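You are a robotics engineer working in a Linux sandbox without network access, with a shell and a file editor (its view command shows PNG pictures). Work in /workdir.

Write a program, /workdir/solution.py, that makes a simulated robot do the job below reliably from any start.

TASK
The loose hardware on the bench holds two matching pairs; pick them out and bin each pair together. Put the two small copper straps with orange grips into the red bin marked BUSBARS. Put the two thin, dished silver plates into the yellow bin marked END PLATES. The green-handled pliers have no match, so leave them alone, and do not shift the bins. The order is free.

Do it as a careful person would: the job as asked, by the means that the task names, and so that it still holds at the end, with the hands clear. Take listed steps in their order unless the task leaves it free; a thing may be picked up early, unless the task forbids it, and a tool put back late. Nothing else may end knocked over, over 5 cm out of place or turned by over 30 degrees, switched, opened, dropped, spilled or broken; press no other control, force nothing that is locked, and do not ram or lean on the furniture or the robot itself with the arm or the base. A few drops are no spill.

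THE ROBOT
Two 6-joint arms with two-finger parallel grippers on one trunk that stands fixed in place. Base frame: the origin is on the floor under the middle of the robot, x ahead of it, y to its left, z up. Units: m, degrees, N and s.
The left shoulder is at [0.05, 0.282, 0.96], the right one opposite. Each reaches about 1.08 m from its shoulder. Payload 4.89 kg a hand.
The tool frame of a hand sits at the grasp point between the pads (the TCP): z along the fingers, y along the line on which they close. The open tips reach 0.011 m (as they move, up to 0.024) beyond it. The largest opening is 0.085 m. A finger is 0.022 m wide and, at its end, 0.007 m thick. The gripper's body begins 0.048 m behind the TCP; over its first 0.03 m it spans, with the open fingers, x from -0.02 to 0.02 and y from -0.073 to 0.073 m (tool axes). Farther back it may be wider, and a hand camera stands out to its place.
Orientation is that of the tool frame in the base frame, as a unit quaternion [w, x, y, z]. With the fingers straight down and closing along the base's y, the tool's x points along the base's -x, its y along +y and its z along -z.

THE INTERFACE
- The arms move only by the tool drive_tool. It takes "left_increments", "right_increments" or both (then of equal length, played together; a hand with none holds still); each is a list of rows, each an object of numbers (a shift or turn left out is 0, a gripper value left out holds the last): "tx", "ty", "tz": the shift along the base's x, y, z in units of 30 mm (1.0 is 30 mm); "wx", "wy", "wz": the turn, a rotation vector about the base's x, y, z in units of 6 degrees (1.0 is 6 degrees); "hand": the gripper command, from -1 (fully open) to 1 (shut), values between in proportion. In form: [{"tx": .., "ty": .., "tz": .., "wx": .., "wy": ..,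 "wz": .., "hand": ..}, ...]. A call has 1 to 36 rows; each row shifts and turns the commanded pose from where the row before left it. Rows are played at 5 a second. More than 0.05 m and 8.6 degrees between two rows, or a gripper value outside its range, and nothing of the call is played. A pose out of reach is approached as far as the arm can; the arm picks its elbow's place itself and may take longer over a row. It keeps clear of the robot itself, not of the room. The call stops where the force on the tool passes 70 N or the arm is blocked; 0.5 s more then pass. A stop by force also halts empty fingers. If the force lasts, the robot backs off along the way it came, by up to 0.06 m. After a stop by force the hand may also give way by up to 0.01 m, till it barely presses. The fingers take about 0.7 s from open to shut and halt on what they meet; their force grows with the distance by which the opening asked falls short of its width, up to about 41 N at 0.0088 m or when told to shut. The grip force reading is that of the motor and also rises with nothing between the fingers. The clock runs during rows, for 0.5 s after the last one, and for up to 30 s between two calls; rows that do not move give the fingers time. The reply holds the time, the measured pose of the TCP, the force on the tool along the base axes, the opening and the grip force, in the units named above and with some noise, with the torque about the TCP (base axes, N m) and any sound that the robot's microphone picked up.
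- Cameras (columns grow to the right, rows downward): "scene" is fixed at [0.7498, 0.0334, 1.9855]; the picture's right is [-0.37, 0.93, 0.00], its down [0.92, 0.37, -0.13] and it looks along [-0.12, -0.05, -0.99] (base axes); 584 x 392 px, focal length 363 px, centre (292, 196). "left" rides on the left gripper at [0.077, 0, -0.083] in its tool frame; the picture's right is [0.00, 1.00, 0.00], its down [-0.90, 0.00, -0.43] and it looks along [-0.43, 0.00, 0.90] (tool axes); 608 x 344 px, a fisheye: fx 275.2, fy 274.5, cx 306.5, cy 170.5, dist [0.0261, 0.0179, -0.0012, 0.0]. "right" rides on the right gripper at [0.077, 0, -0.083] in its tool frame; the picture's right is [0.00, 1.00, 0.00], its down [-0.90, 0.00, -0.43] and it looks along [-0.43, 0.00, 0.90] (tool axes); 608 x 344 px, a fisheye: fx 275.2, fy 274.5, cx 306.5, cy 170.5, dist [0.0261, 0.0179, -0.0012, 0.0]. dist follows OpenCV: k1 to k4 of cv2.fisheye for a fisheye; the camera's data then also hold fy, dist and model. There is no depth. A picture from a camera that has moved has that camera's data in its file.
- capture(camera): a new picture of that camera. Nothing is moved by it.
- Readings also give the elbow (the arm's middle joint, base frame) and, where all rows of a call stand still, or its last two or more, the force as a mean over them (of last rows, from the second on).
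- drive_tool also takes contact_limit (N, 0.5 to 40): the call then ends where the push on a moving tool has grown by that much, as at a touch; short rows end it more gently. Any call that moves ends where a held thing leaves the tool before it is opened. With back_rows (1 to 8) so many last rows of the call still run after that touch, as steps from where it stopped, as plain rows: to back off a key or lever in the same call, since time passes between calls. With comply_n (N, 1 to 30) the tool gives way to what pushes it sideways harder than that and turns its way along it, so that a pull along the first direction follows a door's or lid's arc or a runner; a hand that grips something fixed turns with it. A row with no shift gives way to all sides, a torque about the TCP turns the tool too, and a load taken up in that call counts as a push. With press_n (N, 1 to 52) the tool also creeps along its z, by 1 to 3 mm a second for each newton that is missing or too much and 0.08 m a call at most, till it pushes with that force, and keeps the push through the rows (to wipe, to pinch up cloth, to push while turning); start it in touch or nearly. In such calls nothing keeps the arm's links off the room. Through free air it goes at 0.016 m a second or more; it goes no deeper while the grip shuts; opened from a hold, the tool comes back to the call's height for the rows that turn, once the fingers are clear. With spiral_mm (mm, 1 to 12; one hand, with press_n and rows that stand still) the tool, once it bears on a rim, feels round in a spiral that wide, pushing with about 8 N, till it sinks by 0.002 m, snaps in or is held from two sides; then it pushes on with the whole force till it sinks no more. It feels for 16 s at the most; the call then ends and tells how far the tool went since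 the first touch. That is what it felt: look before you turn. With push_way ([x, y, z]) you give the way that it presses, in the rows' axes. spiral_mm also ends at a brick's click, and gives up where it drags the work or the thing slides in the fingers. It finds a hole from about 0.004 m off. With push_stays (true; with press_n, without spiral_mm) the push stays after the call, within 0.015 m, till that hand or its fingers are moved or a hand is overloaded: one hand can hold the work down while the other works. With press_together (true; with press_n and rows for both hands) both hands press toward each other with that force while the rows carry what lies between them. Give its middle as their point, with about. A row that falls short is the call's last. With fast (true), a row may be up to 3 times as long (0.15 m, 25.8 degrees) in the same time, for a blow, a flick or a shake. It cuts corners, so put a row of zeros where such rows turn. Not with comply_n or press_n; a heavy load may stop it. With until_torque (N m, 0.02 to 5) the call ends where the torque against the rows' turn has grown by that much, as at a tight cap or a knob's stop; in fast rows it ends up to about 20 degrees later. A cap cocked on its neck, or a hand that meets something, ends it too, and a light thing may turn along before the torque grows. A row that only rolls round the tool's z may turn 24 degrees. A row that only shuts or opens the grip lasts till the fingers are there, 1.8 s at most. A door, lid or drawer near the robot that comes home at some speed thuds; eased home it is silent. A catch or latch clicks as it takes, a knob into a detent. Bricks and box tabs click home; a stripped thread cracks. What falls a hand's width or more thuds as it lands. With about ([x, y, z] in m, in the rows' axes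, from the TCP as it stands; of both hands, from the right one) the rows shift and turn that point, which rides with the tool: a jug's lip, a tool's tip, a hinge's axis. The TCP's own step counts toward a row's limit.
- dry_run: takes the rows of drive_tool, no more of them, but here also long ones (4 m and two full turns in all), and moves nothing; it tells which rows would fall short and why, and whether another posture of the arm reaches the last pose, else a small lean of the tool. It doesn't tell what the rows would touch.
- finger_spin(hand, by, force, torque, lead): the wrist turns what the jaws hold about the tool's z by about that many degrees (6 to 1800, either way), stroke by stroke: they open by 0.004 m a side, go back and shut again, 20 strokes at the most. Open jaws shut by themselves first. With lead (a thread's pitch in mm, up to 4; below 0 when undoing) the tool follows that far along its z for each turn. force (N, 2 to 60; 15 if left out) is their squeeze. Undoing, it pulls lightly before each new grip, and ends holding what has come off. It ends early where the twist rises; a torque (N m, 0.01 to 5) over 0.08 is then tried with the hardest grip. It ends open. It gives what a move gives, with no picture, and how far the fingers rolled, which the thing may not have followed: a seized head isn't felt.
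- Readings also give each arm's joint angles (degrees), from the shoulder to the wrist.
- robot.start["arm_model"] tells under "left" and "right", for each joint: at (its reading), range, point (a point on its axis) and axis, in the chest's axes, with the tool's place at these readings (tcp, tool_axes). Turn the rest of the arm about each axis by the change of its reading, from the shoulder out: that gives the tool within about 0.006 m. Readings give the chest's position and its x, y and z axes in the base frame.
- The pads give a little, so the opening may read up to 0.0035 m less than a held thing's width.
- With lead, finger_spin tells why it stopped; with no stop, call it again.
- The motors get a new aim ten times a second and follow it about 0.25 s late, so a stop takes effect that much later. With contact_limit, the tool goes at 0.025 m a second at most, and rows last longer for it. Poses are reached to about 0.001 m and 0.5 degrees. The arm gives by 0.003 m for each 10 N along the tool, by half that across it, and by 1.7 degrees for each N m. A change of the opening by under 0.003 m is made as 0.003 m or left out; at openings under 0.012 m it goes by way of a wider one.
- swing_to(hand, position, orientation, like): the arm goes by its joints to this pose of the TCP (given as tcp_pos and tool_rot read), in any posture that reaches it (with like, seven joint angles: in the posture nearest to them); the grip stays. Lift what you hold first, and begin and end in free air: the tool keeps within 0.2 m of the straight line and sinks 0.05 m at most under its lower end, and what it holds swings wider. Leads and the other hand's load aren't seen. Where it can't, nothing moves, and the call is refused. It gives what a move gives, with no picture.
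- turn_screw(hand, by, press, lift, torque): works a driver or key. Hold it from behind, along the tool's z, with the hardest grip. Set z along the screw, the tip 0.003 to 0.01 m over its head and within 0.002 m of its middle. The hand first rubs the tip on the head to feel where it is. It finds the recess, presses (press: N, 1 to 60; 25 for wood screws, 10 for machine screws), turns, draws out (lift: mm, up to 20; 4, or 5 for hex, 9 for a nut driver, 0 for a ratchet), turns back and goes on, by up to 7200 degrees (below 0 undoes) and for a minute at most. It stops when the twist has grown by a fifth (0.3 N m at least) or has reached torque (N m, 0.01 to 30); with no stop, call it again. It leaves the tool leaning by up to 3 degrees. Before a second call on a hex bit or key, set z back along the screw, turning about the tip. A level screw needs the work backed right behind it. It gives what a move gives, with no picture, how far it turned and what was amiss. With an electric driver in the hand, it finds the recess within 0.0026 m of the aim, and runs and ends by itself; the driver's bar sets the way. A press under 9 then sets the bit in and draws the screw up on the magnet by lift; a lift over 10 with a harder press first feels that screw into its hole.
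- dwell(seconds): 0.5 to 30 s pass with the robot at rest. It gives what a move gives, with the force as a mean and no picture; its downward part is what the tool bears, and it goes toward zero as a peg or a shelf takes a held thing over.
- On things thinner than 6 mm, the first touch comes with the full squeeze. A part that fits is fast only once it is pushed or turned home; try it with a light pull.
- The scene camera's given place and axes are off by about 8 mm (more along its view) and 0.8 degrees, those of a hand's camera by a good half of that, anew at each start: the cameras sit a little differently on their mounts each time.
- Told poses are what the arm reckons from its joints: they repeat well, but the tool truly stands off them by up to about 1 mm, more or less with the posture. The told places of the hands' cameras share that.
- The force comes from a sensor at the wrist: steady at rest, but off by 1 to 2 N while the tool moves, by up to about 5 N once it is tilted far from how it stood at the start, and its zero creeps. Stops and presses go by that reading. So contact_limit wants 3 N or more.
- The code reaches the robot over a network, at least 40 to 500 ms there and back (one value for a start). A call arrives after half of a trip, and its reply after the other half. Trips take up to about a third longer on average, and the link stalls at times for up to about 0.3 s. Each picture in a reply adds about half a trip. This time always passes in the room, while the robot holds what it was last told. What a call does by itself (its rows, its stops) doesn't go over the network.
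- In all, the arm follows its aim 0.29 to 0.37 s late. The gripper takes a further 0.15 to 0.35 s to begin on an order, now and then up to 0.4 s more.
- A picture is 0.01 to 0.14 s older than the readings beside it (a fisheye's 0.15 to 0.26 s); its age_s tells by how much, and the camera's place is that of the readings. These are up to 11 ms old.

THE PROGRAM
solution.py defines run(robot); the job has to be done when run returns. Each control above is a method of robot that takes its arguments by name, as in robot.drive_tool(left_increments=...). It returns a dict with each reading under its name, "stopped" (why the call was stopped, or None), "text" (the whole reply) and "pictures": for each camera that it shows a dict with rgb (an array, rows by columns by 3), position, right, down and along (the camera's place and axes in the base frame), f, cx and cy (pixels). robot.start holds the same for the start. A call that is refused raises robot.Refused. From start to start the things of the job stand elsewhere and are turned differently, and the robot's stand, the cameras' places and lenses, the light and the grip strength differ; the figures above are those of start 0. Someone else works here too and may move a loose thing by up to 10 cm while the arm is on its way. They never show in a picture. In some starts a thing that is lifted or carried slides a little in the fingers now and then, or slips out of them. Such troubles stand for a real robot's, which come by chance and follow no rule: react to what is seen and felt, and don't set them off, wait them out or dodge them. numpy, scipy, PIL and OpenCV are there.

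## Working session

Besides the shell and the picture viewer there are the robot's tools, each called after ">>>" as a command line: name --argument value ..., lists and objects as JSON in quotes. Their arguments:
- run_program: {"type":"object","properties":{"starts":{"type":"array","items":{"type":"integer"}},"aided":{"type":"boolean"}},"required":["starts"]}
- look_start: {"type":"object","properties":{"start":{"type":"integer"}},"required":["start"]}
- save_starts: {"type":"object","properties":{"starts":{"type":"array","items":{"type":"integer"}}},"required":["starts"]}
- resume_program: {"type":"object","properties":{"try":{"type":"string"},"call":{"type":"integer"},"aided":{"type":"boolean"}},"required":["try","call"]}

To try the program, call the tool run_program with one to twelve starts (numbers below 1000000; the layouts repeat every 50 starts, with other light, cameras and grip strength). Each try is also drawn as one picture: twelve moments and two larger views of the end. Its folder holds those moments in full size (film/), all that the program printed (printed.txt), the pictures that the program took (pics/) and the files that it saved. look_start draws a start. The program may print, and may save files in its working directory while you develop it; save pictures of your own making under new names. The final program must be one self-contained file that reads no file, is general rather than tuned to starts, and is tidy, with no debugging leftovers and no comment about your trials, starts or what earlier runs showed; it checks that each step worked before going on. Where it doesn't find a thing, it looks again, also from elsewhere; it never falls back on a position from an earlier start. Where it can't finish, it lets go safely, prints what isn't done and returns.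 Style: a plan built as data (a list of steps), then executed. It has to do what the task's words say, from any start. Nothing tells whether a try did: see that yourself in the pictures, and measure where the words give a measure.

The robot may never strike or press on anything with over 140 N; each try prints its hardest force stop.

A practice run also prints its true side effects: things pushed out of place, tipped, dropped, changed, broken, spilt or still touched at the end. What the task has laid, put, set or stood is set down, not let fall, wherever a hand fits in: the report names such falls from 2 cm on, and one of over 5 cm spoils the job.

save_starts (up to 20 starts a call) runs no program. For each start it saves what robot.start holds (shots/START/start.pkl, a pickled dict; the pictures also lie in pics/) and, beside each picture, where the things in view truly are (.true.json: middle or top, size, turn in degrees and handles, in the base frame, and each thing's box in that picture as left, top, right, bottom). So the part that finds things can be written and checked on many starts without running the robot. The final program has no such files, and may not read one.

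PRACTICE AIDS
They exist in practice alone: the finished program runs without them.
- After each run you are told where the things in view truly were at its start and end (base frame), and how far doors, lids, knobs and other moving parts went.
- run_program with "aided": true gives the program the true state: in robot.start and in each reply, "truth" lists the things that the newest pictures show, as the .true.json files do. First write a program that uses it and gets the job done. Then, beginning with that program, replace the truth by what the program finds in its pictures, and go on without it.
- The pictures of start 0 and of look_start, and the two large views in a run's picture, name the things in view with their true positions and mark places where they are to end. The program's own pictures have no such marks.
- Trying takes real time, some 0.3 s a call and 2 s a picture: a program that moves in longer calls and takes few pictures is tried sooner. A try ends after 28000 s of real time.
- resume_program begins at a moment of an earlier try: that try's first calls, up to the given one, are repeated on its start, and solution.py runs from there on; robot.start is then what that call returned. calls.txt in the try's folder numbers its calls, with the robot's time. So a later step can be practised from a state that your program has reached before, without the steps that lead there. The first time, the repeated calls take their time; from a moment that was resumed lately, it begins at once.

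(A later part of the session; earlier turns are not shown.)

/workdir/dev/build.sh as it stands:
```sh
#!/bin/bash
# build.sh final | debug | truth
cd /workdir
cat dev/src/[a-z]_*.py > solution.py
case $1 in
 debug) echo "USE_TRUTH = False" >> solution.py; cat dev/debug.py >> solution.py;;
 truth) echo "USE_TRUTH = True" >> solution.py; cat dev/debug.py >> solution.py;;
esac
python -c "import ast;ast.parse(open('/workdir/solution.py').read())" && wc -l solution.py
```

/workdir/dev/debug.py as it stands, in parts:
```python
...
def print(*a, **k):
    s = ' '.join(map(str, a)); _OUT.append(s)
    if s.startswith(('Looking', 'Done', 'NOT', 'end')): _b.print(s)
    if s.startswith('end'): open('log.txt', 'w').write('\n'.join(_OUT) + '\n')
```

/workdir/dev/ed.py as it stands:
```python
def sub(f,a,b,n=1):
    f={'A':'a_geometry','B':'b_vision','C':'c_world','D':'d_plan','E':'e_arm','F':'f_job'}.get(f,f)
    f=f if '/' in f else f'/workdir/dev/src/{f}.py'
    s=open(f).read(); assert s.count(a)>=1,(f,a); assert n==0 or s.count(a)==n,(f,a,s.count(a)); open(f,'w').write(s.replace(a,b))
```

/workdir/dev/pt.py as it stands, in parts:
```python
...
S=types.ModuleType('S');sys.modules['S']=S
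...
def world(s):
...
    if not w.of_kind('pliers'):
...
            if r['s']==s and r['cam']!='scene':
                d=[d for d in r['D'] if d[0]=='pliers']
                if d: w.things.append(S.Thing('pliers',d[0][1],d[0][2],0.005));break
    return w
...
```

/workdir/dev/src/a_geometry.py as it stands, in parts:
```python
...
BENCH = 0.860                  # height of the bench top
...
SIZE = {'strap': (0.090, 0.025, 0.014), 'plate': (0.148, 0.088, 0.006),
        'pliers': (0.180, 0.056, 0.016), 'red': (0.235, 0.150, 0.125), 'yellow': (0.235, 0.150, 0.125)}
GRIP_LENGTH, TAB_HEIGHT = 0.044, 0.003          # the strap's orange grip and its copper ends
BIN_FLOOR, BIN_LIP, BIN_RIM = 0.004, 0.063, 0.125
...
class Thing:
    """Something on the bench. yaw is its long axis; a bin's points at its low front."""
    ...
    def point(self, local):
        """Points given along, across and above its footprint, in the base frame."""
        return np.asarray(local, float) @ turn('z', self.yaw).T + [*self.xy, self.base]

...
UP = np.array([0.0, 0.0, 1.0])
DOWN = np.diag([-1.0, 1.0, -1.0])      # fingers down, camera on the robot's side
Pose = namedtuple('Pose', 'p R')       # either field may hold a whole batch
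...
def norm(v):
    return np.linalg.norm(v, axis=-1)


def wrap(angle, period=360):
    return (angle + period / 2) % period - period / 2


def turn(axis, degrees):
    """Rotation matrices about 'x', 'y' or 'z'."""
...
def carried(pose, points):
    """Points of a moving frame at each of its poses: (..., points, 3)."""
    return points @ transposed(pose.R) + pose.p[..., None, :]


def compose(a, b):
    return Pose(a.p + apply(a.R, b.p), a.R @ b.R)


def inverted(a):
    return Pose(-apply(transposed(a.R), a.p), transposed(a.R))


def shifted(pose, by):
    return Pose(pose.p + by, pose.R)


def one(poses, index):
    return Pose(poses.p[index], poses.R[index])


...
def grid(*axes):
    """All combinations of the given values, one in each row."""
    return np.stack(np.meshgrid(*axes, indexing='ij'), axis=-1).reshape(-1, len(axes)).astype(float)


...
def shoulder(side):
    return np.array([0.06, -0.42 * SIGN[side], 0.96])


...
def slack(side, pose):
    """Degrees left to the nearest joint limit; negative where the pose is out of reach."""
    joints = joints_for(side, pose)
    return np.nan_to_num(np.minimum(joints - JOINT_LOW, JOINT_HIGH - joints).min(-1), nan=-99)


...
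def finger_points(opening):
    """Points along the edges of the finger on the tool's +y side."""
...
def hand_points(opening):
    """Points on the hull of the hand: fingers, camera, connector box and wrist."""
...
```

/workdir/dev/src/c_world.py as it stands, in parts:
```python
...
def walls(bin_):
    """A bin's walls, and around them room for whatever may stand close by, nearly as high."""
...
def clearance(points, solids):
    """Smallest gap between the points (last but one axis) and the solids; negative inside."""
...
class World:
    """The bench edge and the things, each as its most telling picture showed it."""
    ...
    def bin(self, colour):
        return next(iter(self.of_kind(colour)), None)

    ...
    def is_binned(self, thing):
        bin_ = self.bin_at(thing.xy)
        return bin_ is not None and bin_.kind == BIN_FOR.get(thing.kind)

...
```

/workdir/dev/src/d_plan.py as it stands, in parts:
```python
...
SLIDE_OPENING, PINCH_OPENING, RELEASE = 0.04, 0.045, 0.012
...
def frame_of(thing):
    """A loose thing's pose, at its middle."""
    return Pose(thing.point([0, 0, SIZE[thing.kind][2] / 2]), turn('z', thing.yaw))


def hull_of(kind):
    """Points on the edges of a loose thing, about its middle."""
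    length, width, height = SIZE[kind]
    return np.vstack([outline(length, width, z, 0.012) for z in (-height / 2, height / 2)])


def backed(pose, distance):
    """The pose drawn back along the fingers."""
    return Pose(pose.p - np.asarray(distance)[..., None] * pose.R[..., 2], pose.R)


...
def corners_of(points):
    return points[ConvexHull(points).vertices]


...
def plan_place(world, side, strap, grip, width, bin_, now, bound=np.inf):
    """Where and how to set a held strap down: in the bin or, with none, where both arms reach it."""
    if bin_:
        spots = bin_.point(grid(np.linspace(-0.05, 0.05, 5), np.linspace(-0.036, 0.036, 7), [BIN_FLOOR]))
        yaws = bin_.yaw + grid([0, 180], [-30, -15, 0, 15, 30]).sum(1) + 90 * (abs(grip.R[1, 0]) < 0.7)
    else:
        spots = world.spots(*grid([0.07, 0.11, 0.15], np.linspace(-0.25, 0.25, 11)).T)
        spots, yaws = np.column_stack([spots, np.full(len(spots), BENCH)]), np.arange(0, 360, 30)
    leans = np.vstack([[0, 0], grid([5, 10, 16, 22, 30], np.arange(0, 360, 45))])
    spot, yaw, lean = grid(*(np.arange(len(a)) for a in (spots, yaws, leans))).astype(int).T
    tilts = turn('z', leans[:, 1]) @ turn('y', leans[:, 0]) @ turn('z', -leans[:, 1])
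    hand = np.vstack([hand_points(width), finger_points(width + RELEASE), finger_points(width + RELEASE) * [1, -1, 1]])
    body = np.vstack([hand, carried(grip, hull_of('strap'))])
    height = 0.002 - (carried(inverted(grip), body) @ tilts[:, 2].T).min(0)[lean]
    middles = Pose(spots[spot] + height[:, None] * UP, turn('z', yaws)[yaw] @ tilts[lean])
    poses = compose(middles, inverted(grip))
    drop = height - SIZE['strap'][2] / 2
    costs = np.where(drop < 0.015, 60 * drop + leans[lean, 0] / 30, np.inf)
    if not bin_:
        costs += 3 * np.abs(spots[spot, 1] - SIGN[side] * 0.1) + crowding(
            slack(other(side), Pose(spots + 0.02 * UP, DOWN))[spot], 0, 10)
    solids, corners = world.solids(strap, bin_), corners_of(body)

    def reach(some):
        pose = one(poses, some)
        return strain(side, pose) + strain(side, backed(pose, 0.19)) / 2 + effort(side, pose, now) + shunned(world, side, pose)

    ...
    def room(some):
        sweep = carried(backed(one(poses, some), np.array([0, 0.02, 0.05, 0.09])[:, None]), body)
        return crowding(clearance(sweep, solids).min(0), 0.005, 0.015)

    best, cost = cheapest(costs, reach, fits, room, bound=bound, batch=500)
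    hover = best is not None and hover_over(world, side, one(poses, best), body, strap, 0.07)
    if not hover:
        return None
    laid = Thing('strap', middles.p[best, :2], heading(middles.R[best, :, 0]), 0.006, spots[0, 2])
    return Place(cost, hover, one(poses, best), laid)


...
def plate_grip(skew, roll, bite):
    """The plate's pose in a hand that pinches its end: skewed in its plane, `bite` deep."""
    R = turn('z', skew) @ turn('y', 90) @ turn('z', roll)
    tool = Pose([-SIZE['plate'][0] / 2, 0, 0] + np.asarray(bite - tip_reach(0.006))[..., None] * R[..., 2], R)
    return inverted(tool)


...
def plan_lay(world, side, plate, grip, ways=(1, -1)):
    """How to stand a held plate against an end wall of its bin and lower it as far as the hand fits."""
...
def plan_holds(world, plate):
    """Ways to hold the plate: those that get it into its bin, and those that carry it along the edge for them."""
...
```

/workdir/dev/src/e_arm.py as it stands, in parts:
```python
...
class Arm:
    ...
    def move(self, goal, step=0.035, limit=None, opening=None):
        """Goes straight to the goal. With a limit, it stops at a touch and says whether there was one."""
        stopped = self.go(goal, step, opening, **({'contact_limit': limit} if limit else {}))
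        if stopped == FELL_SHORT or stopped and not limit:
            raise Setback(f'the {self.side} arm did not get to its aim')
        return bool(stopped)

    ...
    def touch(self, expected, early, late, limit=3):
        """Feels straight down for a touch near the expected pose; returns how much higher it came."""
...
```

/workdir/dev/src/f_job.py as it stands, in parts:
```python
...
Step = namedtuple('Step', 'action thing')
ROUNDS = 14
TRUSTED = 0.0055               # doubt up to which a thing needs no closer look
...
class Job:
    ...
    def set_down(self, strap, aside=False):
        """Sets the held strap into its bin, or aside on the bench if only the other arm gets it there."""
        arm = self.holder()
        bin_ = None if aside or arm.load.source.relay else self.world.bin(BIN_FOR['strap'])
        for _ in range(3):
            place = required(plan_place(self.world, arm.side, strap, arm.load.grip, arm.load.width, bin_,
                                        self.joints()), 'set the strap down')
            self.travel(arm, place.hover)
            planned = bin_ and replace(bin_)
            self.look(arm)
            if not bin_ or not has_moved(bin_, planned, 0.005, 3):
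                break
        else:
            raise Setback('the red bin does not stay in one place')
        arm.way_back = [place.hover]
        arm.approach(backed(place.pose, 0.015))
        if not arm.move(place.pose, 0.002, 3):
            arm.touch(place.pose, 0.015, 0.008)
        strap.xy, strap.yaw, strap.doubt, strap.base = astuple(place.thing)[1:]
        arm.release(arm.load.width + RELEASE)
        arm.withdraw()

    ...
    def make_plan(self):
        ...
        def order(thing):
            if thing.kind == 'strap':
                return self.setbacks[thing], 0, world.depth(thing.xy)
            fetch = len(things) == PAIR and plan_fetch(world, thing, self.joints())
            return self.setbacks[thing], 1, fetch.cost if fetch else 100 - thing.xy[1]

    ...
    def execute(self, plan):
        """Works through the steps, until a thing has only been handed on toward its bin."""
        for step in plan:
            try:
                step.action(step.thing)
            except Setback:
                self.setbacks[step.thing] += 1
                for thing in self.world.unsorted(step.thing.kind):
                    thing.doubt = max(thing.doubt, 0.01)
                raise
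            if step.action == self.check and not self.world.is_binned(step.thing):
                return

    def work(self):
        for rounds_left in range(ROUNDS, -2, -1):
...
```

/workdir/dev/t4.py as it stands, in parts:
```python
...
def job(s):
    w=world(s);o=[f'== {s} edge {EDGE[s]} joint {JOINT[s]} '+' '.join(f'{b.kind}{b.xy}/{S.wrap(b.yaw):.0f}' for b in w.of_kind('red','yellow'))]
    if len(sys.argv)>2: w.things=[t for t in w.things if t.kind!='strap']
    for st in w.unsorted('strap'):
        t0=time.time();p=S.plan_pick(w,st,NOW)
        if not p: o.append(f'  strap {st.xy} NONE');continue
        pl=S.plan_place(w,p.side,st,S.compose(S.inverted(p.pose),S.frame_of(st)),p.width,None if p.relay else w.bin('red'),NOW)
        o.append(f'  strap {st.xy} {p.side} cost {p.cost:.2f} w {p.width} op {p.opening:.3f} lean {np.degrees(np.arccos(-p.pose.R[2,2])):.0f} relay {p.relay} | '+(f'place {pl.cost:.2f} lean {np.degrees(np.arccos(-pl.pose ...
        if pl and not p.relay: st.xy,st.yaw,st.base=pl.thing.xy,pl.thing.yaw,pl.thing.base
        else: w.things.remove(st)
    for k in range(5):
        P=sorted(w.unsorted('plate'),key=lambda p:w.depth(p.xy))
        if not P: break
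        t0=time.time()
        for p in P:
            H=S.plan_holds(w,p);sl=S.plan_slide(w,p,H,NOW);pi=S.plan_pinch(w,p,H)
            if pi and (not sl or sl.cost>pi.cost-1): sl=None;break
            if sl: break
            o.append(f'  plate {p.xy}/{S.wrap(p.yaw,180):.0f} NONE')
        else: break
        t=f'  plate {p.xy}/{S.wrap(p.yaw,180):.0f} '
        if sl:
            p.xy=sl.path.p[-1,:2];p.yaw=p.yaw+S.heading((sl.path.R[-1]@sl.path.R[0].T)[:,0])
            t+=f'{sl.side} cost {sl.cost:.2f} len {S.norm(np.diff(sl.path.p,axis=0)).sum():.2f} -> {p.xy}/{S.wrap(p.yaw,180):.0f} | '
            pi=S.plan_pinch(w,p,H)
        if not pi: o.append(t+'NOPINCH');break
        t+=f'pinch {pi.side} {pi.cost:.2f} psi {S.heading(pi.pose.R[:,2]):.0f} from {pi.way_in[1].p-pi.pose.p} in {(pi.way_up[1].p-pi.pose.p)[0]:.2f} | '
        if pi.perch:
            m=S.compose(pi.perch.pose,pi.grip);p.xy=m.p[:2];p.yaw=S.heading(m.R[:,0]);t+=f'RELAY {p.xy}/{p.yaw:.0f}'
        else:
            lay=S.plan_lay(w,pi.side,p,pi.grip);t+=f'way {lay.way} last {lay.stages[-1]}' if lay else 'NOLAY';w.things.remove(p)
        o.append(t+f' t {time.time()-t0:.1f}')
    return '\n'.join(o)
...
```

View /workdir/runs/028_start4/film.png

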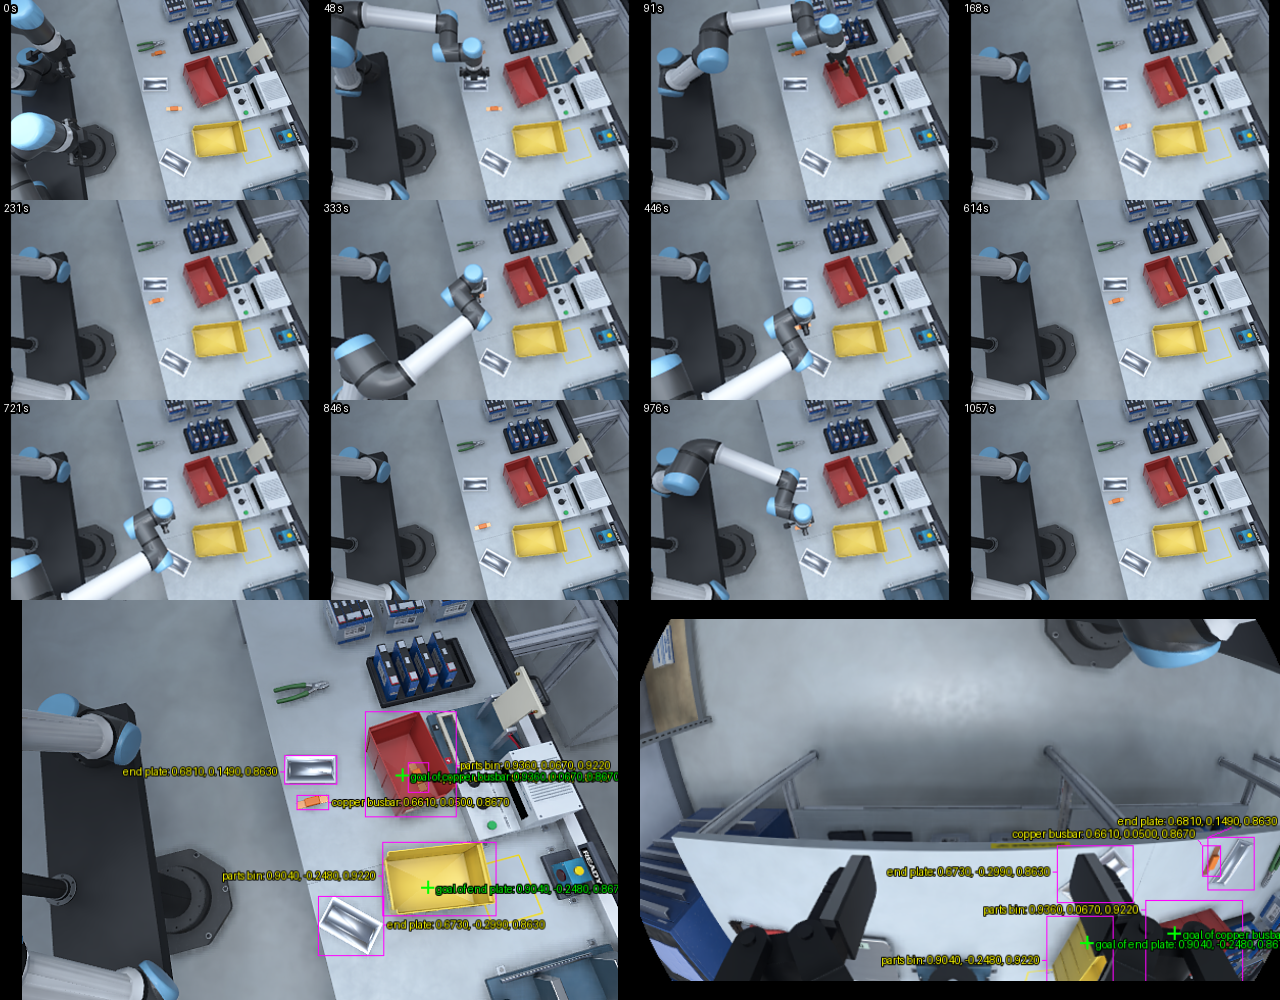

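```bash
cd /workdir && cat dev/pt.py; export OMP_NUM_THREADS=1; cat > dev/t5.py <<'EOF'
import sys; sys.path.insert(0,'dev')
from pt import *
np.set_printoptions(suppress=True,precision=3,linewidth=200)
for s in range(20):
    w=world(s);b=w.bin('red');y=w.bin('yellow')
    print(s,'red',b.xy,round(S.wrap(b.yaw)),'dist',[round(float(S.norm(b.xy-S.shoulder(k)[:2])),3) for k in S.SIGN],'yellow',y.xy,round(S.wrap(y.yaw)),[round(float(S.norm(y.xy-S.shoulder(k)[:2])),3) for k in S.SIGN])
EOF
python dev/t5.py
```

```text
import sys,pickle,json,time,types,glob
import numpy as np,cv2
S=types.ModuleType('S');sys.modules['S']=S
exec(compile(''.join(open(f).read() for f in sorted(glob.glob('dev/src/[a-d]_*.py'))),'sol','exec'),S.__dict__)
EDGE=[586,536,536,486,586,536,486,536,536,586,586,536,486,536,536,536,536,586,586,586]
JOINT=[70,70,120,120,170,120,170,120,120,70,70,70,120,120,170,70,170,120,120,120]
def truth(s):
    out={}
    for r in (s%50,s%50+50,s%50+100):
      for c in ['scene','left','right']:
        for t in json.load(open(f'shots/{r}/pics/000_{c}.true.json'))['things']: out[(t['name'],tuple(t['centre']))]=t
    return conv(list(out.values()))
def conv(ts):
    bins=sorted(t['centre'][1] for t in ts if t['name']=='parts bin');L=[]
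    for t in ts:
        k={'copper busbar':'strap','pliers':'pliers','end plate':'plate'}.get(t['name']) or ('red' if t['centre'][1]>np.mean(bins) else 'yellow')
        L.append(S.Thing(k,np.array(t['centre'][:2]),t['yaw']-(90 if t['name']=='parts bin' else 0),0.003))
    return L
def world(s):
    w=S.World();w.edge=(EDGE[s]/1000+0.003,0);w.things=truth(s);w.joint=-JOINT[s]/1000-0.002
    if not w.of_kind('pliers'):
        for r in pickle.load(open('dev/res_old.pkl','rb')):
            if r['s']==s and r['cam']!='scene':
                d=[d for d in r['D'] if d[0]=='pliers']
                if d: w.things.append(S.Thing('pliers',d[0][1],d[0][2],0.005));break
    return w
NOW={s:S.joints_for(s,S.Pose(np.array([0.4,-0.5*g,1.2]),S.DOWN)) for s,g in S.SIGN.items()}
0 red [0.929 0.102] -86 dist [1.014, 0.925] yellow [ 0.92  -0.131] -180 [0.907, 1.021]
1 red [0.839 0.044] -80 dist [0.907, 0.865] yellow [ 0.87  -0.224] -180 [0.833, 1.035]
2 red [0.843 0.151] 98 dist [0.969, 0.828] yellow [ 0.833 -0.122] 78 [0.828, 0.944]
3 red [ 0.816 -0.072] -101 dist [0.832, 0.902] yellow [ 0.82  -0.305] -180 [0.769, 1.05]
4 red [0.936 0.067] -85 dist [1.002, 0.944] yellow [ 0.904 -0.248] 171 [0.861, 1.076]
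5 red [0.82  0.112] -84 dist [0.928, 0.82] yellow [ 0.893 -0.216] -61 [0.858, 1.048]
6 red [0.827 0.11 ] -64 dist [0.932, 0.827] yellow [ 0.837 -0.25 ] -137 [0.795, 1.026]
7 red [ 0.842 -0.009] -76 dist [0.883, 0.892] yellow [ 0.87  -0.279] -180 [0.822, 1.07]
8 red [0.857 0.152] -179 dist [0.981, 0.841] yellow [ 0.9   -0.107] 118 [0.896, 0.992]
9 red [0.92  0.159] -180 dist [1.037, 0.899] yellow [ 0.928 -0.111] 146 [0.921, 1.018]
10 red [0.937 0.174] -90 dist [1.059, 0.911] yellow [ 0.883 -0.153] -74 [0.865, 1.003]
11 red [0.87 0.25] -180 dist [1.051, 0.828] yellow [0.877 0.019] 66 [0.927, 0.91]
12 red [0.82 0.21] -180 dist [0.987, 0.788] yellow [ 0.883 -0.157] 107 [0.864, 1.005]
13 red [0.874 0.174] 90 dist [1.008, 0.85] yellow [ 0.829 -0.163] 100 [0.811, 0.965]
14 red [0.912 0.137] -90 dist [1.018, 0.898] yellow [ 0.855 -0.198] 103 [0.825, 1.007]
15 red [0.83  0.214] 99 dist [0.997, 0.797] yellow [ 0.87  -0.038] -180 [0.896, 0.931]
16 red [ 0.853 -0.198] -172 dist [0.823, 1.005] yellow [ 0.87  -0.395] -180 [0.81, 1.149]
17 red [0.921 0.186] -83 dist [1.053, 0.892] yellow [ 0.899 -0.193] -24 [0.869, 1.039]
18 red [0.968 0.116] 81 dist [1.054, 0.958] yellow [ 0.934 -0.196] -96 [0.902, 1.069]
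19 red [0.916 0.046] -179 dist [0.975, 0.934] yellow [ 0.902 -0.19 ] -152 [0.873, 1.04]
```

```bash
cd /workdir && export OMP_NUM_THREADS=1; cat > dev/t6.py <<'EOF'
import sys; sys.path.insert(0,'dev')
from pt import *
np.set_printoptions(suppress=True,precision=3,linewidth=200)
from S import *
def feas(w,side,grip,width,bin_):
    spots = grid(np.linspace(-0.06, 0.06, 7), np.linspace(-0.048, 0.048, 9), [BIN_FLOOR]); loc=spots; spots=bin_.point(spots)
    ry=np.arange(0,360,15); yaws = bin_.yaw + ry
    leans = np.vstack([[0, 0], grid([8, 14, 20, 26, 32], np.arange(0, 360, 30))])
    spot, yaw, lean = grid(*(np.arange(len(a)) for a in (spots, yaws, leans))).astype(int).T
    tilts = turn('z', leans[:, 1]) @ turn('y', leans[:, 0]) @ turn('z', -leans[:, 1])
    hand = np.vstack([hand_points(width), finger_points(width + RELEASE), finger_points(width + RELEASE) * [1, -1, 1]])
    body = np.vstack([hand, carried(grip, hull_of('strap'))])
    R=turn('z', yaws)[yaw] @ tilts[lean]
    height = 0.002 - (carried(inverted(grip), body) @ tilts[:, 2].T).min(0)[lean]
    middles = Pose(spots[spot] + height[:, None] * UP, R)
    poses = compose(middles, inverted(grip)); drop = height - 0.007
    ok=np.flatnonzero((drop<0.017)&(slack(side,poses)>0))
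    n0=len(ok)
    okb=slack(side,backed(one(poses,ok),0.19))>0; ok=ok[okb]
    solids=walls(bin_)
    g=clearance(carried(one(poses,ok),corners_of(body)),solids);ok=ok[g>0.005]
    g=clearance(carried(backed(one(poses,ok),np.array([0,0.02,0.05,0.09])[:,None]),body),solids).min(0) if len(ok) else np.array([])
    ok=ok[g>0.005]
    return n0,np.column_stack([loc[spot[ok],:2],ry[yaw[ok]],leans[lean[ok]],drop[ok],g[g>0.005],np.degrees(np.arccos(-poses.R[ok,2,2]))])
for s in eval(sys.argv[1]):
    w=world(s);b=w.bin('red')
    for across in (True,False):
      for lean in (0,-12,12,-25,25):
        width = 0.025 if across else GRIP_LENGTH
        R = turn('z', 0 if across else 90) @ turn('y', lean) @ DOWN
        hand = np.vstack([hand_points(width), hand_points(width + 0.024)])
        height = (0.003 if across else TAB_HEIGHT + 0.002) - (hand @ R[2]).min()
        rise = (height - 0.008) / -R[2, 2]
        pose = Pose(np.array([0, 0, 0.008]) - rise * R[:, 2], R)
        grip=compose(inverted(pose),Pose(np.array([0,0,0.007]),np.eye(3)))
        n0,F=feas(w,'left',grip,width,b)
        print(s,'across' if across else 'length',lean,n0,len(F),*( [F.min(0),F.max(0),sorted(set(F[:,2].astype(int).tolist()))] if len(F) else []))
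EOF
python dev/t6.py '[4,18]'
```

```text
4 across 0 14589 3 [  0.02    0.012 135.     20.     60.      0.013   0.005  20.   ] [  0.04    0.012 270.     26.    300.      0.016   0.007  26.   ] [135, 270]
4 across -12 17163 0
4 across 12 15636 1 [  0.02    0.012 300.     20.    240.      0.013   0.005  17.309] [  0.02    0.012 300.     20.    240.      0.013   0.005  17.309] [300]
4 across -25 21696 0
4 across 25 19105 1 [  0.02    0.012 135.     26.    120.      0.016   0.006  24.877] [  0.02    0.012 135.     26.    120.      0.016   0.006  24.877] [135]
4 length 0 14430 11 [-0.02  -0.012 15.    20.    60.     0.006  0.005 20.   ] [  0.04    0.048 195.     26.    180.      0.017   0.011  26.   ] [15, 135, 150, 180, 195]
4 length -12 16358 5 [ -0.02    0.024 180.     26.     60.      0.008   0.006  16.648] [  0.      0.048 210.     32.     90.      0.016   0.008  20.   ] [180, 195, 210]
4 length 12 15003 26 [ -0.02    0.024 150.      8.      0.      0.004   0.005  17.415] [  0.04    0.048 195.     20.    120.      0.017   0.012  25.105] [150, 180, 195]
4 length -25 20107 0
4 length 25 17635 33 [ -0.04    0.012 150.      0.      0.      0.002   0.005  17.   ] [  0.04    0.048 195.     20.    330.      0.017   0.012  31.608] [150, 180, 195]
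18 across 0 11144 0
18 across -12 13901 0
18 across 12 12742 0
18 across -25 19207 0
18 across 25 16930 0
18 length 0 10977 2 [ 0.    -0.036 15.    20.    60.     0.013  0.005 20.   ] [  0.02   -0.036 345.     26.     60.      0.016   0.008  26.   ] [15, 345]
18 length -12 13025 1 [  0.02   -0.036 345.     32.     90.      0.008   0.007  20.   ] [  0.02   -0.036 345.     32.     90.      0.008   0.007  20.   ] [345]
18 length 12 11963 0
18 length -25 17435 0
18 length 25 15282 8 [-0.02  -0.036 15.     8.     0.     0.008  0.005 21.486] [  0.04   -0.036 345.     20.    330.      0.017   0.008  31.608] [15, 345]
```

```bash
cd /workdir && PYTHONPATH=dev python - <<'EOF'
from ed import sub
sub('D','''        spots = bin_.point(grid(np.linspace(-0.05, 0.05, 5), np.linspace(-0.036, 0.036, 7), [BIN_FLOOR]))
        yaws = bin_.yaw + grid([0, 180], [-30, -15, 0, 15, 30]).sum(1) + 90 * (abs(grip.R[1, 0]) < 0.7)
    else:
        spots = world.spots(*grid([0.07, 0.11, 0.15], np.linspace(-0.25, 0.25, 11)).T)
        spots, yaws = np.column_stack([spots, np.full(len(spots), BENCH)]), np.arange(0, 360, 30)
''','''        floor = BENCH + BIN_FLOOR
        spots = bin_.point(grid(np.linspace(-0.05, 0.05, 5), np.linspace(-0.042, 0.042, 7),
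                                BIN_FLOOR + np.array([0, 0.009, 0.018, 0.028])))
        yaws = bin_.yaw + grid([0, 180], [-40, -20, 0, 20, 40]).sum(1) + 90 * (abs(grip.R[1, 0]) < 0.7)
    else:
        floor = BENCH
        spots = world.spots(*grid([0.07, 0.11, 0.15], np.linspace(-0.25, 0.25, 11)).T)
        spots, yaws = np.column_stack([spots, np.full(len(spots), floor)]), np.arange(0, 360, 30)
''')
sub('D','''    drop = height - SIZE['strap'][2] / 2
    costs = np.where(drop < 0.015, 60 * drop + leans[lean, 0] / 30, np.inf)
''','''    drop = middles.p[:, 2] - floor - SIZE['strap'][2] / 2
    costs = np.where(drop < 0.036, 60 * drop + 300 * np.maximum(0, drop - 0.015) + leans[lean, 0] / 30, np.inf)
''')
sub('D',"0.006, spots[0, 2])","0.006, floor)")
sub('F','''        if not arm.move(place.pose, 0.002, 3):
            arm.touch(place.pose, 0.015, 0.008)
''','''        if not arm.move(place.pose, 0.002, 3):
            arm.move(shifted(place.pose, -0.008 * UP), 0.002, 3)
''')
sub('F','''            if step.action == self.check and not self.world.is_binned(step.thing):
                return
''','''            if step.action == self.check and not self.world.is_binned(step.thing):
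                self.setbacks[step.thing] += 1
                return
''')
sub('F',"return self.setbacks[thing], 0,","return self.setbacks[thing] // 2, 0,")
sub('F',"return self.setbacks[thing], 1,","return self.setbacks[thing] // 2, 1,")
sub('F',"ROUNDS = 14","ROUNDS = 20")
sub('dev/t4.py',"f'place {pl.cost:.2f} lean","f'place {pl.cost:.2f} z {(S.compose(pl.pose,S.compose(S.inverted(p.pose),S.frame_of(st))).p[2]-0.871)*1000:.0f} lean")
sub('dev/t4.py',"pi.way_in[1].p","pi.way_in[2].p")
sub('dev/t4.py',"    for k in range(5):\n","    for k in range(5*(not os.environ.get('STRAPS'))):\n")
sub('dev/t4.py',"import sys;","import sys,os;")
EOF
export OMP_NUM_THREADS=1; time STRAPS=1 python dev/t4.py 'range(20)' | cut -c1-170 | grep -v ==
```

```text
  strap [0.8  0.32] left cost 2.67 w 0.044 op 0.068 lean 8 relay False | place 1.28 z 4 lean 18 t 4.8
  strap [ 0.62 -0.13] left cost 4.79 w 0.025 op 0.049 lean 16 relay False | place 4.34 z 17 lean 15 t 26.8
  strap [0.62 0.12] left cost 1.95 w 0.044 op 0.068 lean 16 relay False | place 0.45 z 2 lean 16 t 4.0
  strap [ 0.62 -0.09] left cost 2.39 w 0.044 op 0.068 lean 0 relay False | place 1.33 z 15 lean 5 t 10.2
  strap [0.58 0.28] left cost 1.75 w 0.025 op 0.049 lean 0 relay False | place 1.55 z 11 lean 0 t 3.8
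  strap [ 0.65 -0.01] left cost 2.58 w 0.025 op 0.049 lean 0 relay False | place 1.95 z 12 lean 5 t 7.0
  strap [0.57 0.14] right cost 1.71 w 0.025 op 0.049 lean 0 relay False | place 1.56 z 11 lean 0 t 4.5
  strap [ 0.52 -0.44] right cost 2.18 w 0.025 op 0.049 lean 0 relay False | place 1.95 z 12 lean 5 t 4.3
  strap [0.75 0.34] left cost 2.87 w 0.044 op 0.068 lean 16 relay False | place 1.46 z 6 lean 20 t 1.8
  strap [ 0.75 -0.02] left cost 5.74 w 0.044 op 0.068 lean 0 relay False | place 4.49 z 18 lean 22 t 18.9
  strap [0.64 0.02] left cost 1.63 w 0.025 op 0.049 lean 0 relay False | place 1.56 z 11 lean 0 t 4.3
  strap [ 0.6  -0.16] left cost 2.02 w 0.025 op 0.049 lean 0 relay False | place 1.96 z 12 lean 5 t 6.1
  strap [0.56 0.37] left cost 1.72 w 0.025 op 0.049 lean 0 relay False | place 1.61 z 6 lean 5 t 2.7
  strap [ 0.54 -0.07] left cost 2.40 w 0.025 op 0.049 lean 8 relay False | place 2.10 z 12 lean 9 t 9.7
  strap [0.68 0.2 ] left cost 1.94 w 0.044 op 0.068 lean 16 relay False | place 0.45 z 2 lean 16 t 4.3
  strap [ 0.59 -0.28] right cost 3.09 w 0.044 op 0.068 lean 0 relay False | place 1.88 z 15 lean 5 t 12.4
  strap [0.71 0.34] left cost 1.69 w 0.025 op 0.049 lean 0 relay False | place 1.56 z 11 lean 0 t 2.3
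  strap [ 0.7  -0.13] left cost 2.16 w 0.025 op 0.049 lean 0 relay False | place 2.03 z 12 lean 5 t 6.3
  strap [0.65 0.27] left cost 2.08 w 0.025 op 0.049 lean 16 relay False | place 1.52 z 6 lean 13 t 4.3
  strap [ 0.64 -0.07] left cost 2.61 w 0.044 op 0.068 lean 8 relay False | place 1.41 z 9 lean 17 t 10.0
  strap [0.77 0.36] left cost 2.81 w 0.044 op 0.068 lean 8 relay False | place 1.61 z 3 lean 13 t 5.3
  strap [0.77 0.06] left cost 4.67 w 0.044 op 0.068 lean 16 relay False | place 3.22 z 13 lean 12 t 13.4
  strap [0.63 0.6 ] left cost 1.58 w 0.025 op 0.049 lean 0 relay False | place 1.52 z 6 lean 5 t 2.1
  strap [0.62 0.03] left cost 2.01 w 0.025 op 0.049 lean 0 relay False | place 1.95 z 12 lean 5 t 6.4
  strap [0.55 0.26] left cost 1.64 w 0.044 op 0.068 lean 8 relay False | place 0.36 z 2 lean 8 t 3.8
  strap [0.72 0.07] left cost 3.39 w 0.025 op 0.049 lean 25 relay False | place 2.47 z 14 lean 9 t 6.0
  strap [0.77 0.23] left cost 3.64 w 0.044 op 0.068 lean 25 relay False | place 1.87 z 15 lean 3 t 1.0
  strap [ 0.6  -0.09] left cost 3.37 w 0.044 op 0.068 lean 8 relay False | place 2.17 z 6 lean 12 t 19.7
  strap [0.62 0.34] left cost 2.27 w 0.025 op 0.049 lean 16 relay False | place 1.87 z 6 lean 13 t 4.7
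  strap [ 0.58 -0.13] left cost 4.60 w 0.025 op 0.049 lean 16 relay False | place 4.19 z 17 lean 15 t 27.4
  strap [0.69 0.46] left cost 1.78 w 0.044 op 0.068 lean 8 relay False | place 0.40 z 2 lean 8 t 1.5
  strap [0.68 0.04] left cost 3.22 w 0.025 op 0.049 lean 0 relay False | place 2.59 z 13 lean 16 t 5.0
  strap [ 0.58 -0.02] right cost 1.80 w 0.044 op 0.068 lean 16 relay False | place 0.34 z 2 lean 16 t 3.7
  strap [ 0.57 -0.31] right cost 1.86 w 0.044 op 0.068 lean 8 relay False | place 0.53 z 2 lean 8 t 4.8
  strap [0.66 0.23] left cost 2.24 w 0.025 op 0.049 lean 16 relay False | place 1.78 z 6 lean 13 t 8.5
  strap [ 0.66 -0.05] left cost 4.25 w 0.025 op 0.049 lean 16 relay False | place 3.77 z 14 lean 22 t 24.5
  strap [0.82 0.21] left cost 6.71 w 0.044 op 0.068 lean 16 relay False | place 4.76 z 19 lean 19 t 13.0
  strap [0.72 0.05] left cost 6.91 w 0.044 op 0.068 lean 16 relay False | place 5.51 z 21 lean 21 t 29.9
  strap [0.66 0.27] left cost 2.17 w 0.025 op 0.049 lean 16 relay False | place 1.76 z 6 lean 13 t 6.5
  strap [ 0.68 -0.19] left cost 3.19 w 0.025 op 0.049 lean 16 relay False | place 2.46 z 5 lean 22 t 12.6
real	2m56.502s
user	5m30.271s
sys	0m14.658s
```

```bash
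cd /workdir && PYTHONPATH=dev python - <<'EOF'
from ed import sub
sub('D','''    best, bound = None, np.inf
    for pick in grasps:
        if pick.cost < bound:
            grip''','''    best, bound, tried = None, np.inf, set()
    for pick in grasps:
        style = pick.side, pick.width, *pick.pose.R[2].round(3)
        if pick.cost + 0.3 < bound and style not in tried:
            tried.add(style)
            grip''')
EOF
cat > dev/t7.py <<'EOF'
"""random layouts: planner feasibility for bins"""
import sys,os; sys.path.insert(0,'dev')
from pt import *
np.set_printoptions(suppress=True,precision=2,linewidth=200)
def job(seed):
    r=np.random.default_rng(seed);w=S.World();e=r.choice([.486,.536,.586]);w.edge=(e+0.003,0);w.joint=-r.choice([.07,.12,.17])
    ry=r.uniform(-0.1,0.25);yy=ry-r.uniform(0.27,0.38)
    w.things=[S.Thing('red',np.array([e+r.uniform(.29,.39),ry]),r.uniform(0,360),.003),S.Thing('yellow',np.array([e+r.uniform(.29,.39),yy]),r.uniform(0,360),.003)]
    b=w.bin('yellow');p=S.Thing('plate',np.array([e+0.1,0.]),0,.003);w.things.append(p)
    o=f'{seed} e{e} yellow {b.xy} {S.wrap(b.yaw):.0f}: '
    H=[h for h in S.plan_holds(w,p) if not h.perch]
    if not H: return o+'NOHOLD'
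    lay=S.plan_lay(w,H[0].side,p,S.plate_grip(H[0].skew,H[0].roll,0.028))
    return o+f'{len(H)} {H[0].side} cost {H[0].cost:.2f} slope {lay.stages[-1][0]}'
if __name__=='__main__':
    from multiprocessing import Pool
    with Pool(2) as p:
        for r in p.imap(job,eval(sys.argv[1])): print(r)
EOF
export OMP_NUM_THREADS=1; time python dev/t7.py 'range(120)' > dev/t7.out; awk '{print $NF}' dev/t7.out | sort | uniq -c; grep -v "slope 12\|slope 17" dev/t7.out
```

```text
     84 12.0
     18 17.0
     12 23.0
      4 30.0
      2 38.0
1 e0.536 yellow [ 0.87 -0.05] -62: 10 right cost 3.22 slope 23.0
2 e0.586 yellow [ 0.95 -0.36] 68: 8 right cost 2.63 slope 23.0
7 e0.586 yellow [ 0.96 -0.14] 2: 2 right cost 5.46 slope 30.0
22 e0.586 yellow [ 0.97 -0.31] -53: 4 right cost 3.24 slope 23.0
32 e0.586 yellow [ 0.97 -0.21] -12: 6 right cost 3.31 slope 23.0
39 e0.586 yellow [ 0.96 -0.2 ] 54: 6 right cost 2.84 slope 23.0
44 e0.586 yellow [ 0.96 -0.32] 59: 6 right cost 2.62 slope 23.0
45 e0.586 yellow [ 0.95 -0.27] -73: 5 right cost 3.75 slope 23.0
50 e0.586 yellow [ 0.94 -0.14] 23: 8 right cost 2.69 slope 23.0
53 e0.586 yellow [ 0.94 -0.15] -65: 5 right cost 4.81 slope 30.0
55 e0.586 yellow [ 0.95 -0.09] -106: 4 right cost 3.23 slope 23.0
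66 e0.586 yellow [ 0.96 -0.14] 37: 4 right cost 4.51 slope 23.0
82 e0.586 yellow [ 0.97 -0.09] 81: 2 right cost 4.89 slope 30.0
85 e0.586 yellow [ 0.96 -0.26] 83: 5 right cost 3.38 slope 23.0
89 e0.586 yellow [ 0.97 -0.18] -80: 3 right cost 5.36 slope 38.0
91 e0.586 yellow [ 0.97 -0.14] 102: 1 right cost 5.87 slope 38.0
96 e0.586 yellow [ 0.94 -0.17] 33: 8 right cost 2.44 slope 23.0
100 e0.586 yellow [ 0.94 -0.19] -76: 6 right cost 4.66 slope 30.0
real	2m39.748s
user	4m52.832s
sys	0m20.671s
```

```bash
cd /workdir && dev/build.sh debug
```

```text
1924 solution.py
```

>>> run_program --starts '[4,10,11,12,13,14]' --aided true

```text
start 4: the program ran to its end; ended at 559 s after 287 calls; force stops 0; side effects: none; picture: runs/029_start4/film.png
truly, at the start (base frame, m): copper busbar middle [0.751, 0.343, 0.867], turned 180.0 degrees; parts bin middle [0.936, 0.067, 0.922], turned 5.0 degrees; copper busbar middle [0.747, -0.02, 0.867], turned -13.0 degrees; end plate middle [0.681, 0.149, 0.863], turned 165.0 degrees; parts bin middle [0.904, -0.248, 0.922], turned -99.0 degrees; end plate middle [0.673, -0.299, 0.863], turned -43.0 degrees
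truly, at the end (base frame, m): copper busbar middle [0.94, 0.043, 0.871], turned -65.0 degrees; parts bin middle [0.936, 0.067, 0.922], turned 5.0 degrees; copper busbar middle [0.98, 0.068, 0.871], turned -84.0 degrees; parts bin middle [0.904, -0.248, 0.922], turned -98.0 degrees; end plate middle [0.941, -0.251, 0.873], turned -8.0 degrees
truly, parts that move: tester power switch turns from 0 (shut) to 90 (open) degrees: 0 at the start, 0 to 0 on the way, 0 at the end; tester mode dial turns from 0 (shut) to 100 (open) degrees: 0 at the start, 0 to 0 on the way, 0 at the end; tester start button slides from 0 (shut) to 5 (open) mm: -0 at the start, -0 to -0 on the way, -0 at the end; tester probe lid turns from 0 (shut) to 108 (open) degrees: 108 at the start, 108 to 108 on the way, 108 at the end; reader trigger button slides from 0 (shut) to 5 (open) mm: -0 at the start, -0 to -0 on the way, -0 at the end; press screw handwheel turns from 0 (shut) to 1800 (open) degrees: 0 at the start, 0 to 0 on the way, 0 at the end; press jaw slides from 0 (shut) to 20 (open) mm: 0 at the start, 0 to 0 on the way, 0 at the end
Done: 2 of 2 straps are in the red bin.
Done: 2 of 2 plates are in the yellow bin.
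end t=559 calls 287 pics 42 cpu 82

start 10: the program ran to its end; ended at 537 s after 286 calls; force stops 0; side effects: none; picture: runs/029_start10/film.png
truly, at the start (base frame, m): copper busbar middle [0.773, 0.361, 0.867], turned -47.0 degrees; parts bin middle [0.937, 0.174, 0.922], turned 0.0 degrees; copper busbar middle [0.774, 0.064, 0.867], turned -92.0 degrees; end plate middle [0.641, 0.28, 0.863], turned -99.0 degrees; parts bin middle [0.883, -0.153, 0.922], turned 16.0 degrees; end plate middle [0.695, -0.252, 0.863], turned -93.0 degrees
truly, at the end (base frame, m): copper busbar middle [0.949, 0.173, 0.871], turned -40.0 degrees; parts bin middle [0.937, 0.174, 0.922], turned 0.0 degrees; copper busbar middle [0.952, 0.125, 0.871], turned -37.0 degrees; end plate middle [0.872, -0.118, 0.867], turned -74.0 degrees; parts bin middle [0.883, -0.153, 0.922], turned 16.0 degrees; end plate middle [0.873, -0.117, 0.873], turned -74.0 degrees
truly, parts that move: tester power switch turns from 0 (shut) to 90 (open) degrees: 0 at the start, 0 to 0 on the way, 0 at the end; tester probe lid turns from 0 (shut) to 108 (open) degrees: 108 at the start, 108 to 108 on the way, 108 at the end; tester mode dial turns from 0 (shut) to 100 (open) degrees: 0 at the start, 0 to 0 on the way, 0 at the end; press screw handwheel turns from 0 (shut) to 1800 (open) degrees: 0 at the start, 0 to 0 on the way, 0 at the end; tester start button slides from 0 (shut) to 5 (open) mm: -0 at the start, -0 to -0 on the way, -0 at the end; reader trigger button slides from 0 (shut) to 5 (open) mm: -0 at the start, -0 to -0 on the way, -0 at the end; press jaw slides from 0 (shut) to 20 (open) mm: 0 at the start, 0 to 0 on the way, 0 at the end
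Done: 2 of 2 straps are in the red bin.
Done: 2 of 2 plates are in the yellow bin.
end t=537 calls 286 pics 49 cpu 63

start 11: the program ran to its end; ended at 747 s after 351 calls; force stops 0; side effects: none; picture: runs/029_start11/film.png
truly, at the start (base frame, m): copper busbar middle [0.629, 0.603, 0.867], turned -19.0 degrees; parts bin middle [0.87, 0.25, 0.922], turned -90.0 degrees; copper busbar middle [0.619, 0.033, 0.867], turned 76.0 degrees; end plate middle [0.683, 0.425, 0.863], turned 2.0 degrees; parts bin middle [0.877, 0.019, 0.922], turned 156.0 degrees; end plate middle [0.751, -0.217, 0.863], turned 12.0 degrees
truly, at the end (base frame, m): copper busbar middle [0.917, 0.266, 0.871], turned -129.0 degrees; parts bin middle [0.87, 0.25, 0.922], turned -90.0 degrees; copper busbar middle [0.846, 0.265, 0.871], turned 90.0 degrees; end plate middle [0.886, 0.057, 0.867], turned 66.0 degrees; parts bin middle [0.877, 0.021, 0.922], turned 156.0 degrees; end plate middle [0.879, 0.059, 0.873], turned 66.0 degrees
truly, parts that move: tester probe lid turns from 0 (shut) to 108 (open) degrees: 108 at the start, 108 to 108 on the way, 108 at the end; tester power switch turns from 0 (shut) to 90 (open) degrees: 0 at the start, 0 to 0 on the way, 0 at the end; tester start button slides from 0 (shut) to 5 (open) mm: -0 at the start, -0 to -0 on the way, -0 at the end; tester mode dial turns from 0 (shut) to 100 (open) degrees: 0 at the start, 0 to 0 on the way, 0 at the end; reader trigger button slides from 0 (shut) to 5 (open) mm: -0 at the start, -0 to -0 on the way, -0 at the end; press screw handwheel turns from 0 (shut) to 1800 (open) degrees: 0 at the start, 0 to 0 on the way, 0 at the end; press jaw slides from 0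 (shut) to 20 (open) mm: 0 at the start, 0 to 0 on the way, 0 at the end
Looking again: found no way to lay the plate into its bin.
Done: 2 of 2 straps are in the red bin.
Done: 2 of 2 plates are in the yellow bin.
end t=747 calls 351 pics 55 cpu 80

start 12: the program ran to its end; ended at 841 s after 384 calls; force stops 0; side effects: none; picture: runs/029_start12/film.png
truly, at the start (base frame, m): copper busbar middle [0.551, 0.26, 0.867], turned -170.0 degrees; parts bin middle [0.82, 0.21, 0.922], turned -90.0 degrees; copper busbar middle [0.725, 0.069, 0.867], turned 66.0 degrees; end plate middle [0.584, 0.118, 0.863], turned -100.0 degrees; parts bin middle [0.883, -0.157, 0.922], turned -163.0 degrees; end plate middle [0.71, -0.287, 0.863], turned 92.0 degrees; pliers middle [0.621, 0.472, 0.868], turned 0.0 degrees
truly, at the end (base frame, m): copper busbar middle [0.82, 0.176, 0.871], turned 180.0 degrees; parts bin middle [0.82, 0.21, 0.922], turned -90.0 degrees; copper busbar middle [0.792, 0.246, 0.871], turned 0.0 degrees; end plate middle [0.891, -0.194, 0.867], turned 108.0 degrees; parts bin middle [0.883, -0.158, 0.922], turned -162.0 degrees; end plate middle [0.883, -0.196, 0.873], turned 108.0 degrees; pliers middle [0.621, 0.472, 0.868], turned 0.0 degrees; battery cell middle [0.874, 0.421, 0.912], turned -90.0 degrees; battery cell middle [0.932, 0.42, 0.912], turned -90.0 degrees; cell stack middle [0.825, 0.67, 0.908], turned -88.0 degrees; battery cell middle [0.99, 0.419, 0.912], turned -90.0 degrees; cell tray middle [0.99, 0.42, 0.875], turned -90.0 degrees; battery cell middle [1.048, 0.421, 0.912], turned -90.0 degrees
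truly, parts that move: tester probe lid turns from 0 (shut) to 108 (open) degrees: 108 at the start, 108 to 108 on the way, 108 at the end; tester power switch turns from 0 (shut) to 90 (open) degrees: 0 at the start, 0 to 0 on the way, 0 at the end; tester mode dial turns from 0 (shut) to 100 (open) degrees: 0 at the start, 0 to 0 on the way, 0 at the end; tester start button slides from 0 (shut) to 5 (open) mm: -0 at the start, -0 to -0 on the way, -0 at the end; reader trigger button slides from 0 (shut) to 5 (open) mm: -0 at the start, -0 to -0 on the way, -0 at the end; press screw handwheel turns from 0 (shut) to 1800 (open) degrees: 0 at the start, 0 to 0 on the way, 0 at the end; press jaw slides from 0 (shut) to 20 (open) mm: 0 at the start, 0 to 0 on the way, 0 at the end
Looking again: found no way to get a plate to the edge.
Looking again: the plate slipped out of the fingers.
Done: 2 of 2 straps are in the red bin.
Done: 2 of 2 plates are in the yellow bin.
end t=840 calls 384 pics 64 cpu 98

start 13: the program ran to its end; ended at 1130 s after 546 calls; force stops 0; side effects: none; picture: runs/029_start13/film.png
truly, at the start (base frame, m): copper busbar middle [0.765, 0.234, 0.867], turned 91.0 degrees; parts bin middle [0.874, 0.174, 0.922], turned -180.0 degrees; copper busbar middle [0.605, -0.091, 0.867], turned 128.0 degrees; end plate middle [0.621, 0.069, 0.863], turned -117.0 degrees; parts bin middle [0.829, -0.163, 0.922], turned -170.0 degrees; end plate middle [0.62, -0.244, 0.863], turned -24.0 degrees
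truly, at the end (base frame, m): copper busbar middle [0.857, 0.201, 0.873], turned 22.0 degrees; parts bin middle [0.874, 0.174, 0.922], turned -180.0 degrees; copper busbar middle [0.9, 0.172, 0.871], turned 110.0 degrees; end plate middle [0.762, 0.418, 0.904], turned 96.0 degrees; parts bin middle [0.829, -0.163, 0.922], turned -170.0 degrees; end plate middle [0.766, 0.007, 0.904], turned -157.0 degrees; press screw handwheel middle [0.89, -0.56, 0.946], turned to 0.0 degrees (shut 0.0, open 1800.0); press jaw middle [1.03, -0.56, 0.926], slid to 0.0 (shut 0.0, open 0.02); bench scale middle [0.915, -0.8, 0.869], turned -90.0 degrees; bench scale tare button middle [0.829, -0.855, 0.879], slid to -0.0 (shut 0.0, open 0.002); conveyor mains switch middle [1.12, -0.749, 0.933], turned to 90.0 degrees (shut 0.0, open 90.0)
truly, parts that move: tester probe lid turns from 0 (shut) to 108 (open) degrees: 108 at the start, 108 to 108 on the way, 108 at the end; tester power switch turns from 0 (shut) to 90 (open) degrees: 0 at the start, 0 to 0 on the way, 0 at the end; tester mode dial turns from 0 (shut) to 100 (open) degrees: 0 at the start, 0 to 0 on the way, 0 at the end; tester start button slides from 0 (shut) to 5 (open) mm: -0 at the start, -0 to -0 on the way, -0 at the end; press screw handwheel turns from 0 (shut) to 1800 (open) degrees: 0 at the start, 0 to 0 on the way, 0 at the end; bench scale tare button slides from 0 (shut) to 2 (open) mm: -0 at the start, -0 to -0 on the way, -0 at the end; press jaw slides from 0 (shut) to 20 (open) mm: 0 at the start, 0 to 0 on the way, 0 at the end; reader trigger button slides from 0 (shut) to 5 (open) mm: -0 at the start, -0 to -0 on the way, -0 at the end
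Looking again: the strap slipped out of the fingers.
Looking again: the plate slipped out of the fingers.
Looking again: the plate slipped out of the fingers.
Done: 2 of 2 straps are in the red bin.
NOT DONE: 0 of 2 plates are in the yellow bin.
end t=1130 calls 546 pics 82 cpu 125

start 14: the program ran to its end; ended at 630 s after 321 calls; force stops 0; side effects: none; picture: runs/029_start14/film.png
truly, at the start (base frame, m): copper busbar middle [0.62, 0.342, 0.867], turned 84.0 degrees; parts bin middle [0.912, 0.137, 0.922], turned 0.0 degrees; copper busbar middle [0.583, -0.129, 0.867], turned -131.0 degrees; end plate middle [0.656, 0.143, 0.863], turned 105.0 degrees; parts bin middle [0.855, -0.198, 0.922], turned -167.0 degrees; end plate middle [0.637, -0.334, 0.863], turned 134.0 degrees; pliers middle [0.671, 0.43, 0.868], turned 0.0 degrees
truly, at the end (base frame, m): copper busbar middle [0.934, 0.085, 0.873], turned 42.0 degrees; parts bin middle [0.912, 0.137, 0.922], turned 0.0 degrees; copper busbar middle [0.922, 0.139, 0.871], turned 140.0 degrees; end plate middle [0.864, -0.234, 0.867], turned 103.0 degrees; parts bin middle [0.855, -0.199, 0.922], turned -167.0 degrees; end plate middle [0.864, -0.235, 0.873], turned 103.0 degrees
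truly, parts that move: tester probe lid turns from 0 (shut) to 108 (open) degrees: 108 at the start, 108 to 108 on the way, 108 at the end; tester power switch turns from 0 (shut) to 90 (open) degrees: 0 at the start, 0 to 0 on the way, 0 at the end; tester mode dial turns from 0 (shut) to 100 (open) degrees: 0 at the start, 0 to 0 on the way, 0 at the end; tester start button slides from 0 (shut) to 5 (open) mm: -0 at the start, -0 to -0 on the way, -0 at the end; press screw handwheel turns from 0 (shut) to 1800 (open) degrees: 0 at the start, 0 to 0 on the way, 0 at the end; reader trigger button slides from 0 (shut) to 5 (open) mm: -0 at the start, -0 to -0 on the way, -0 at the end; press jaw slides from 0 (shut) to 20 (open) mm: 0 at the start, 0 to 0 on the way, 0 at the end
Looking again: the strap slipped out of the fingers.
Done: 2 of 2 straps are in the red bin.
Done: 2 of 2 plates are in the yellow bin.
end t=630 calls 321 pics 46 cpu 82
```

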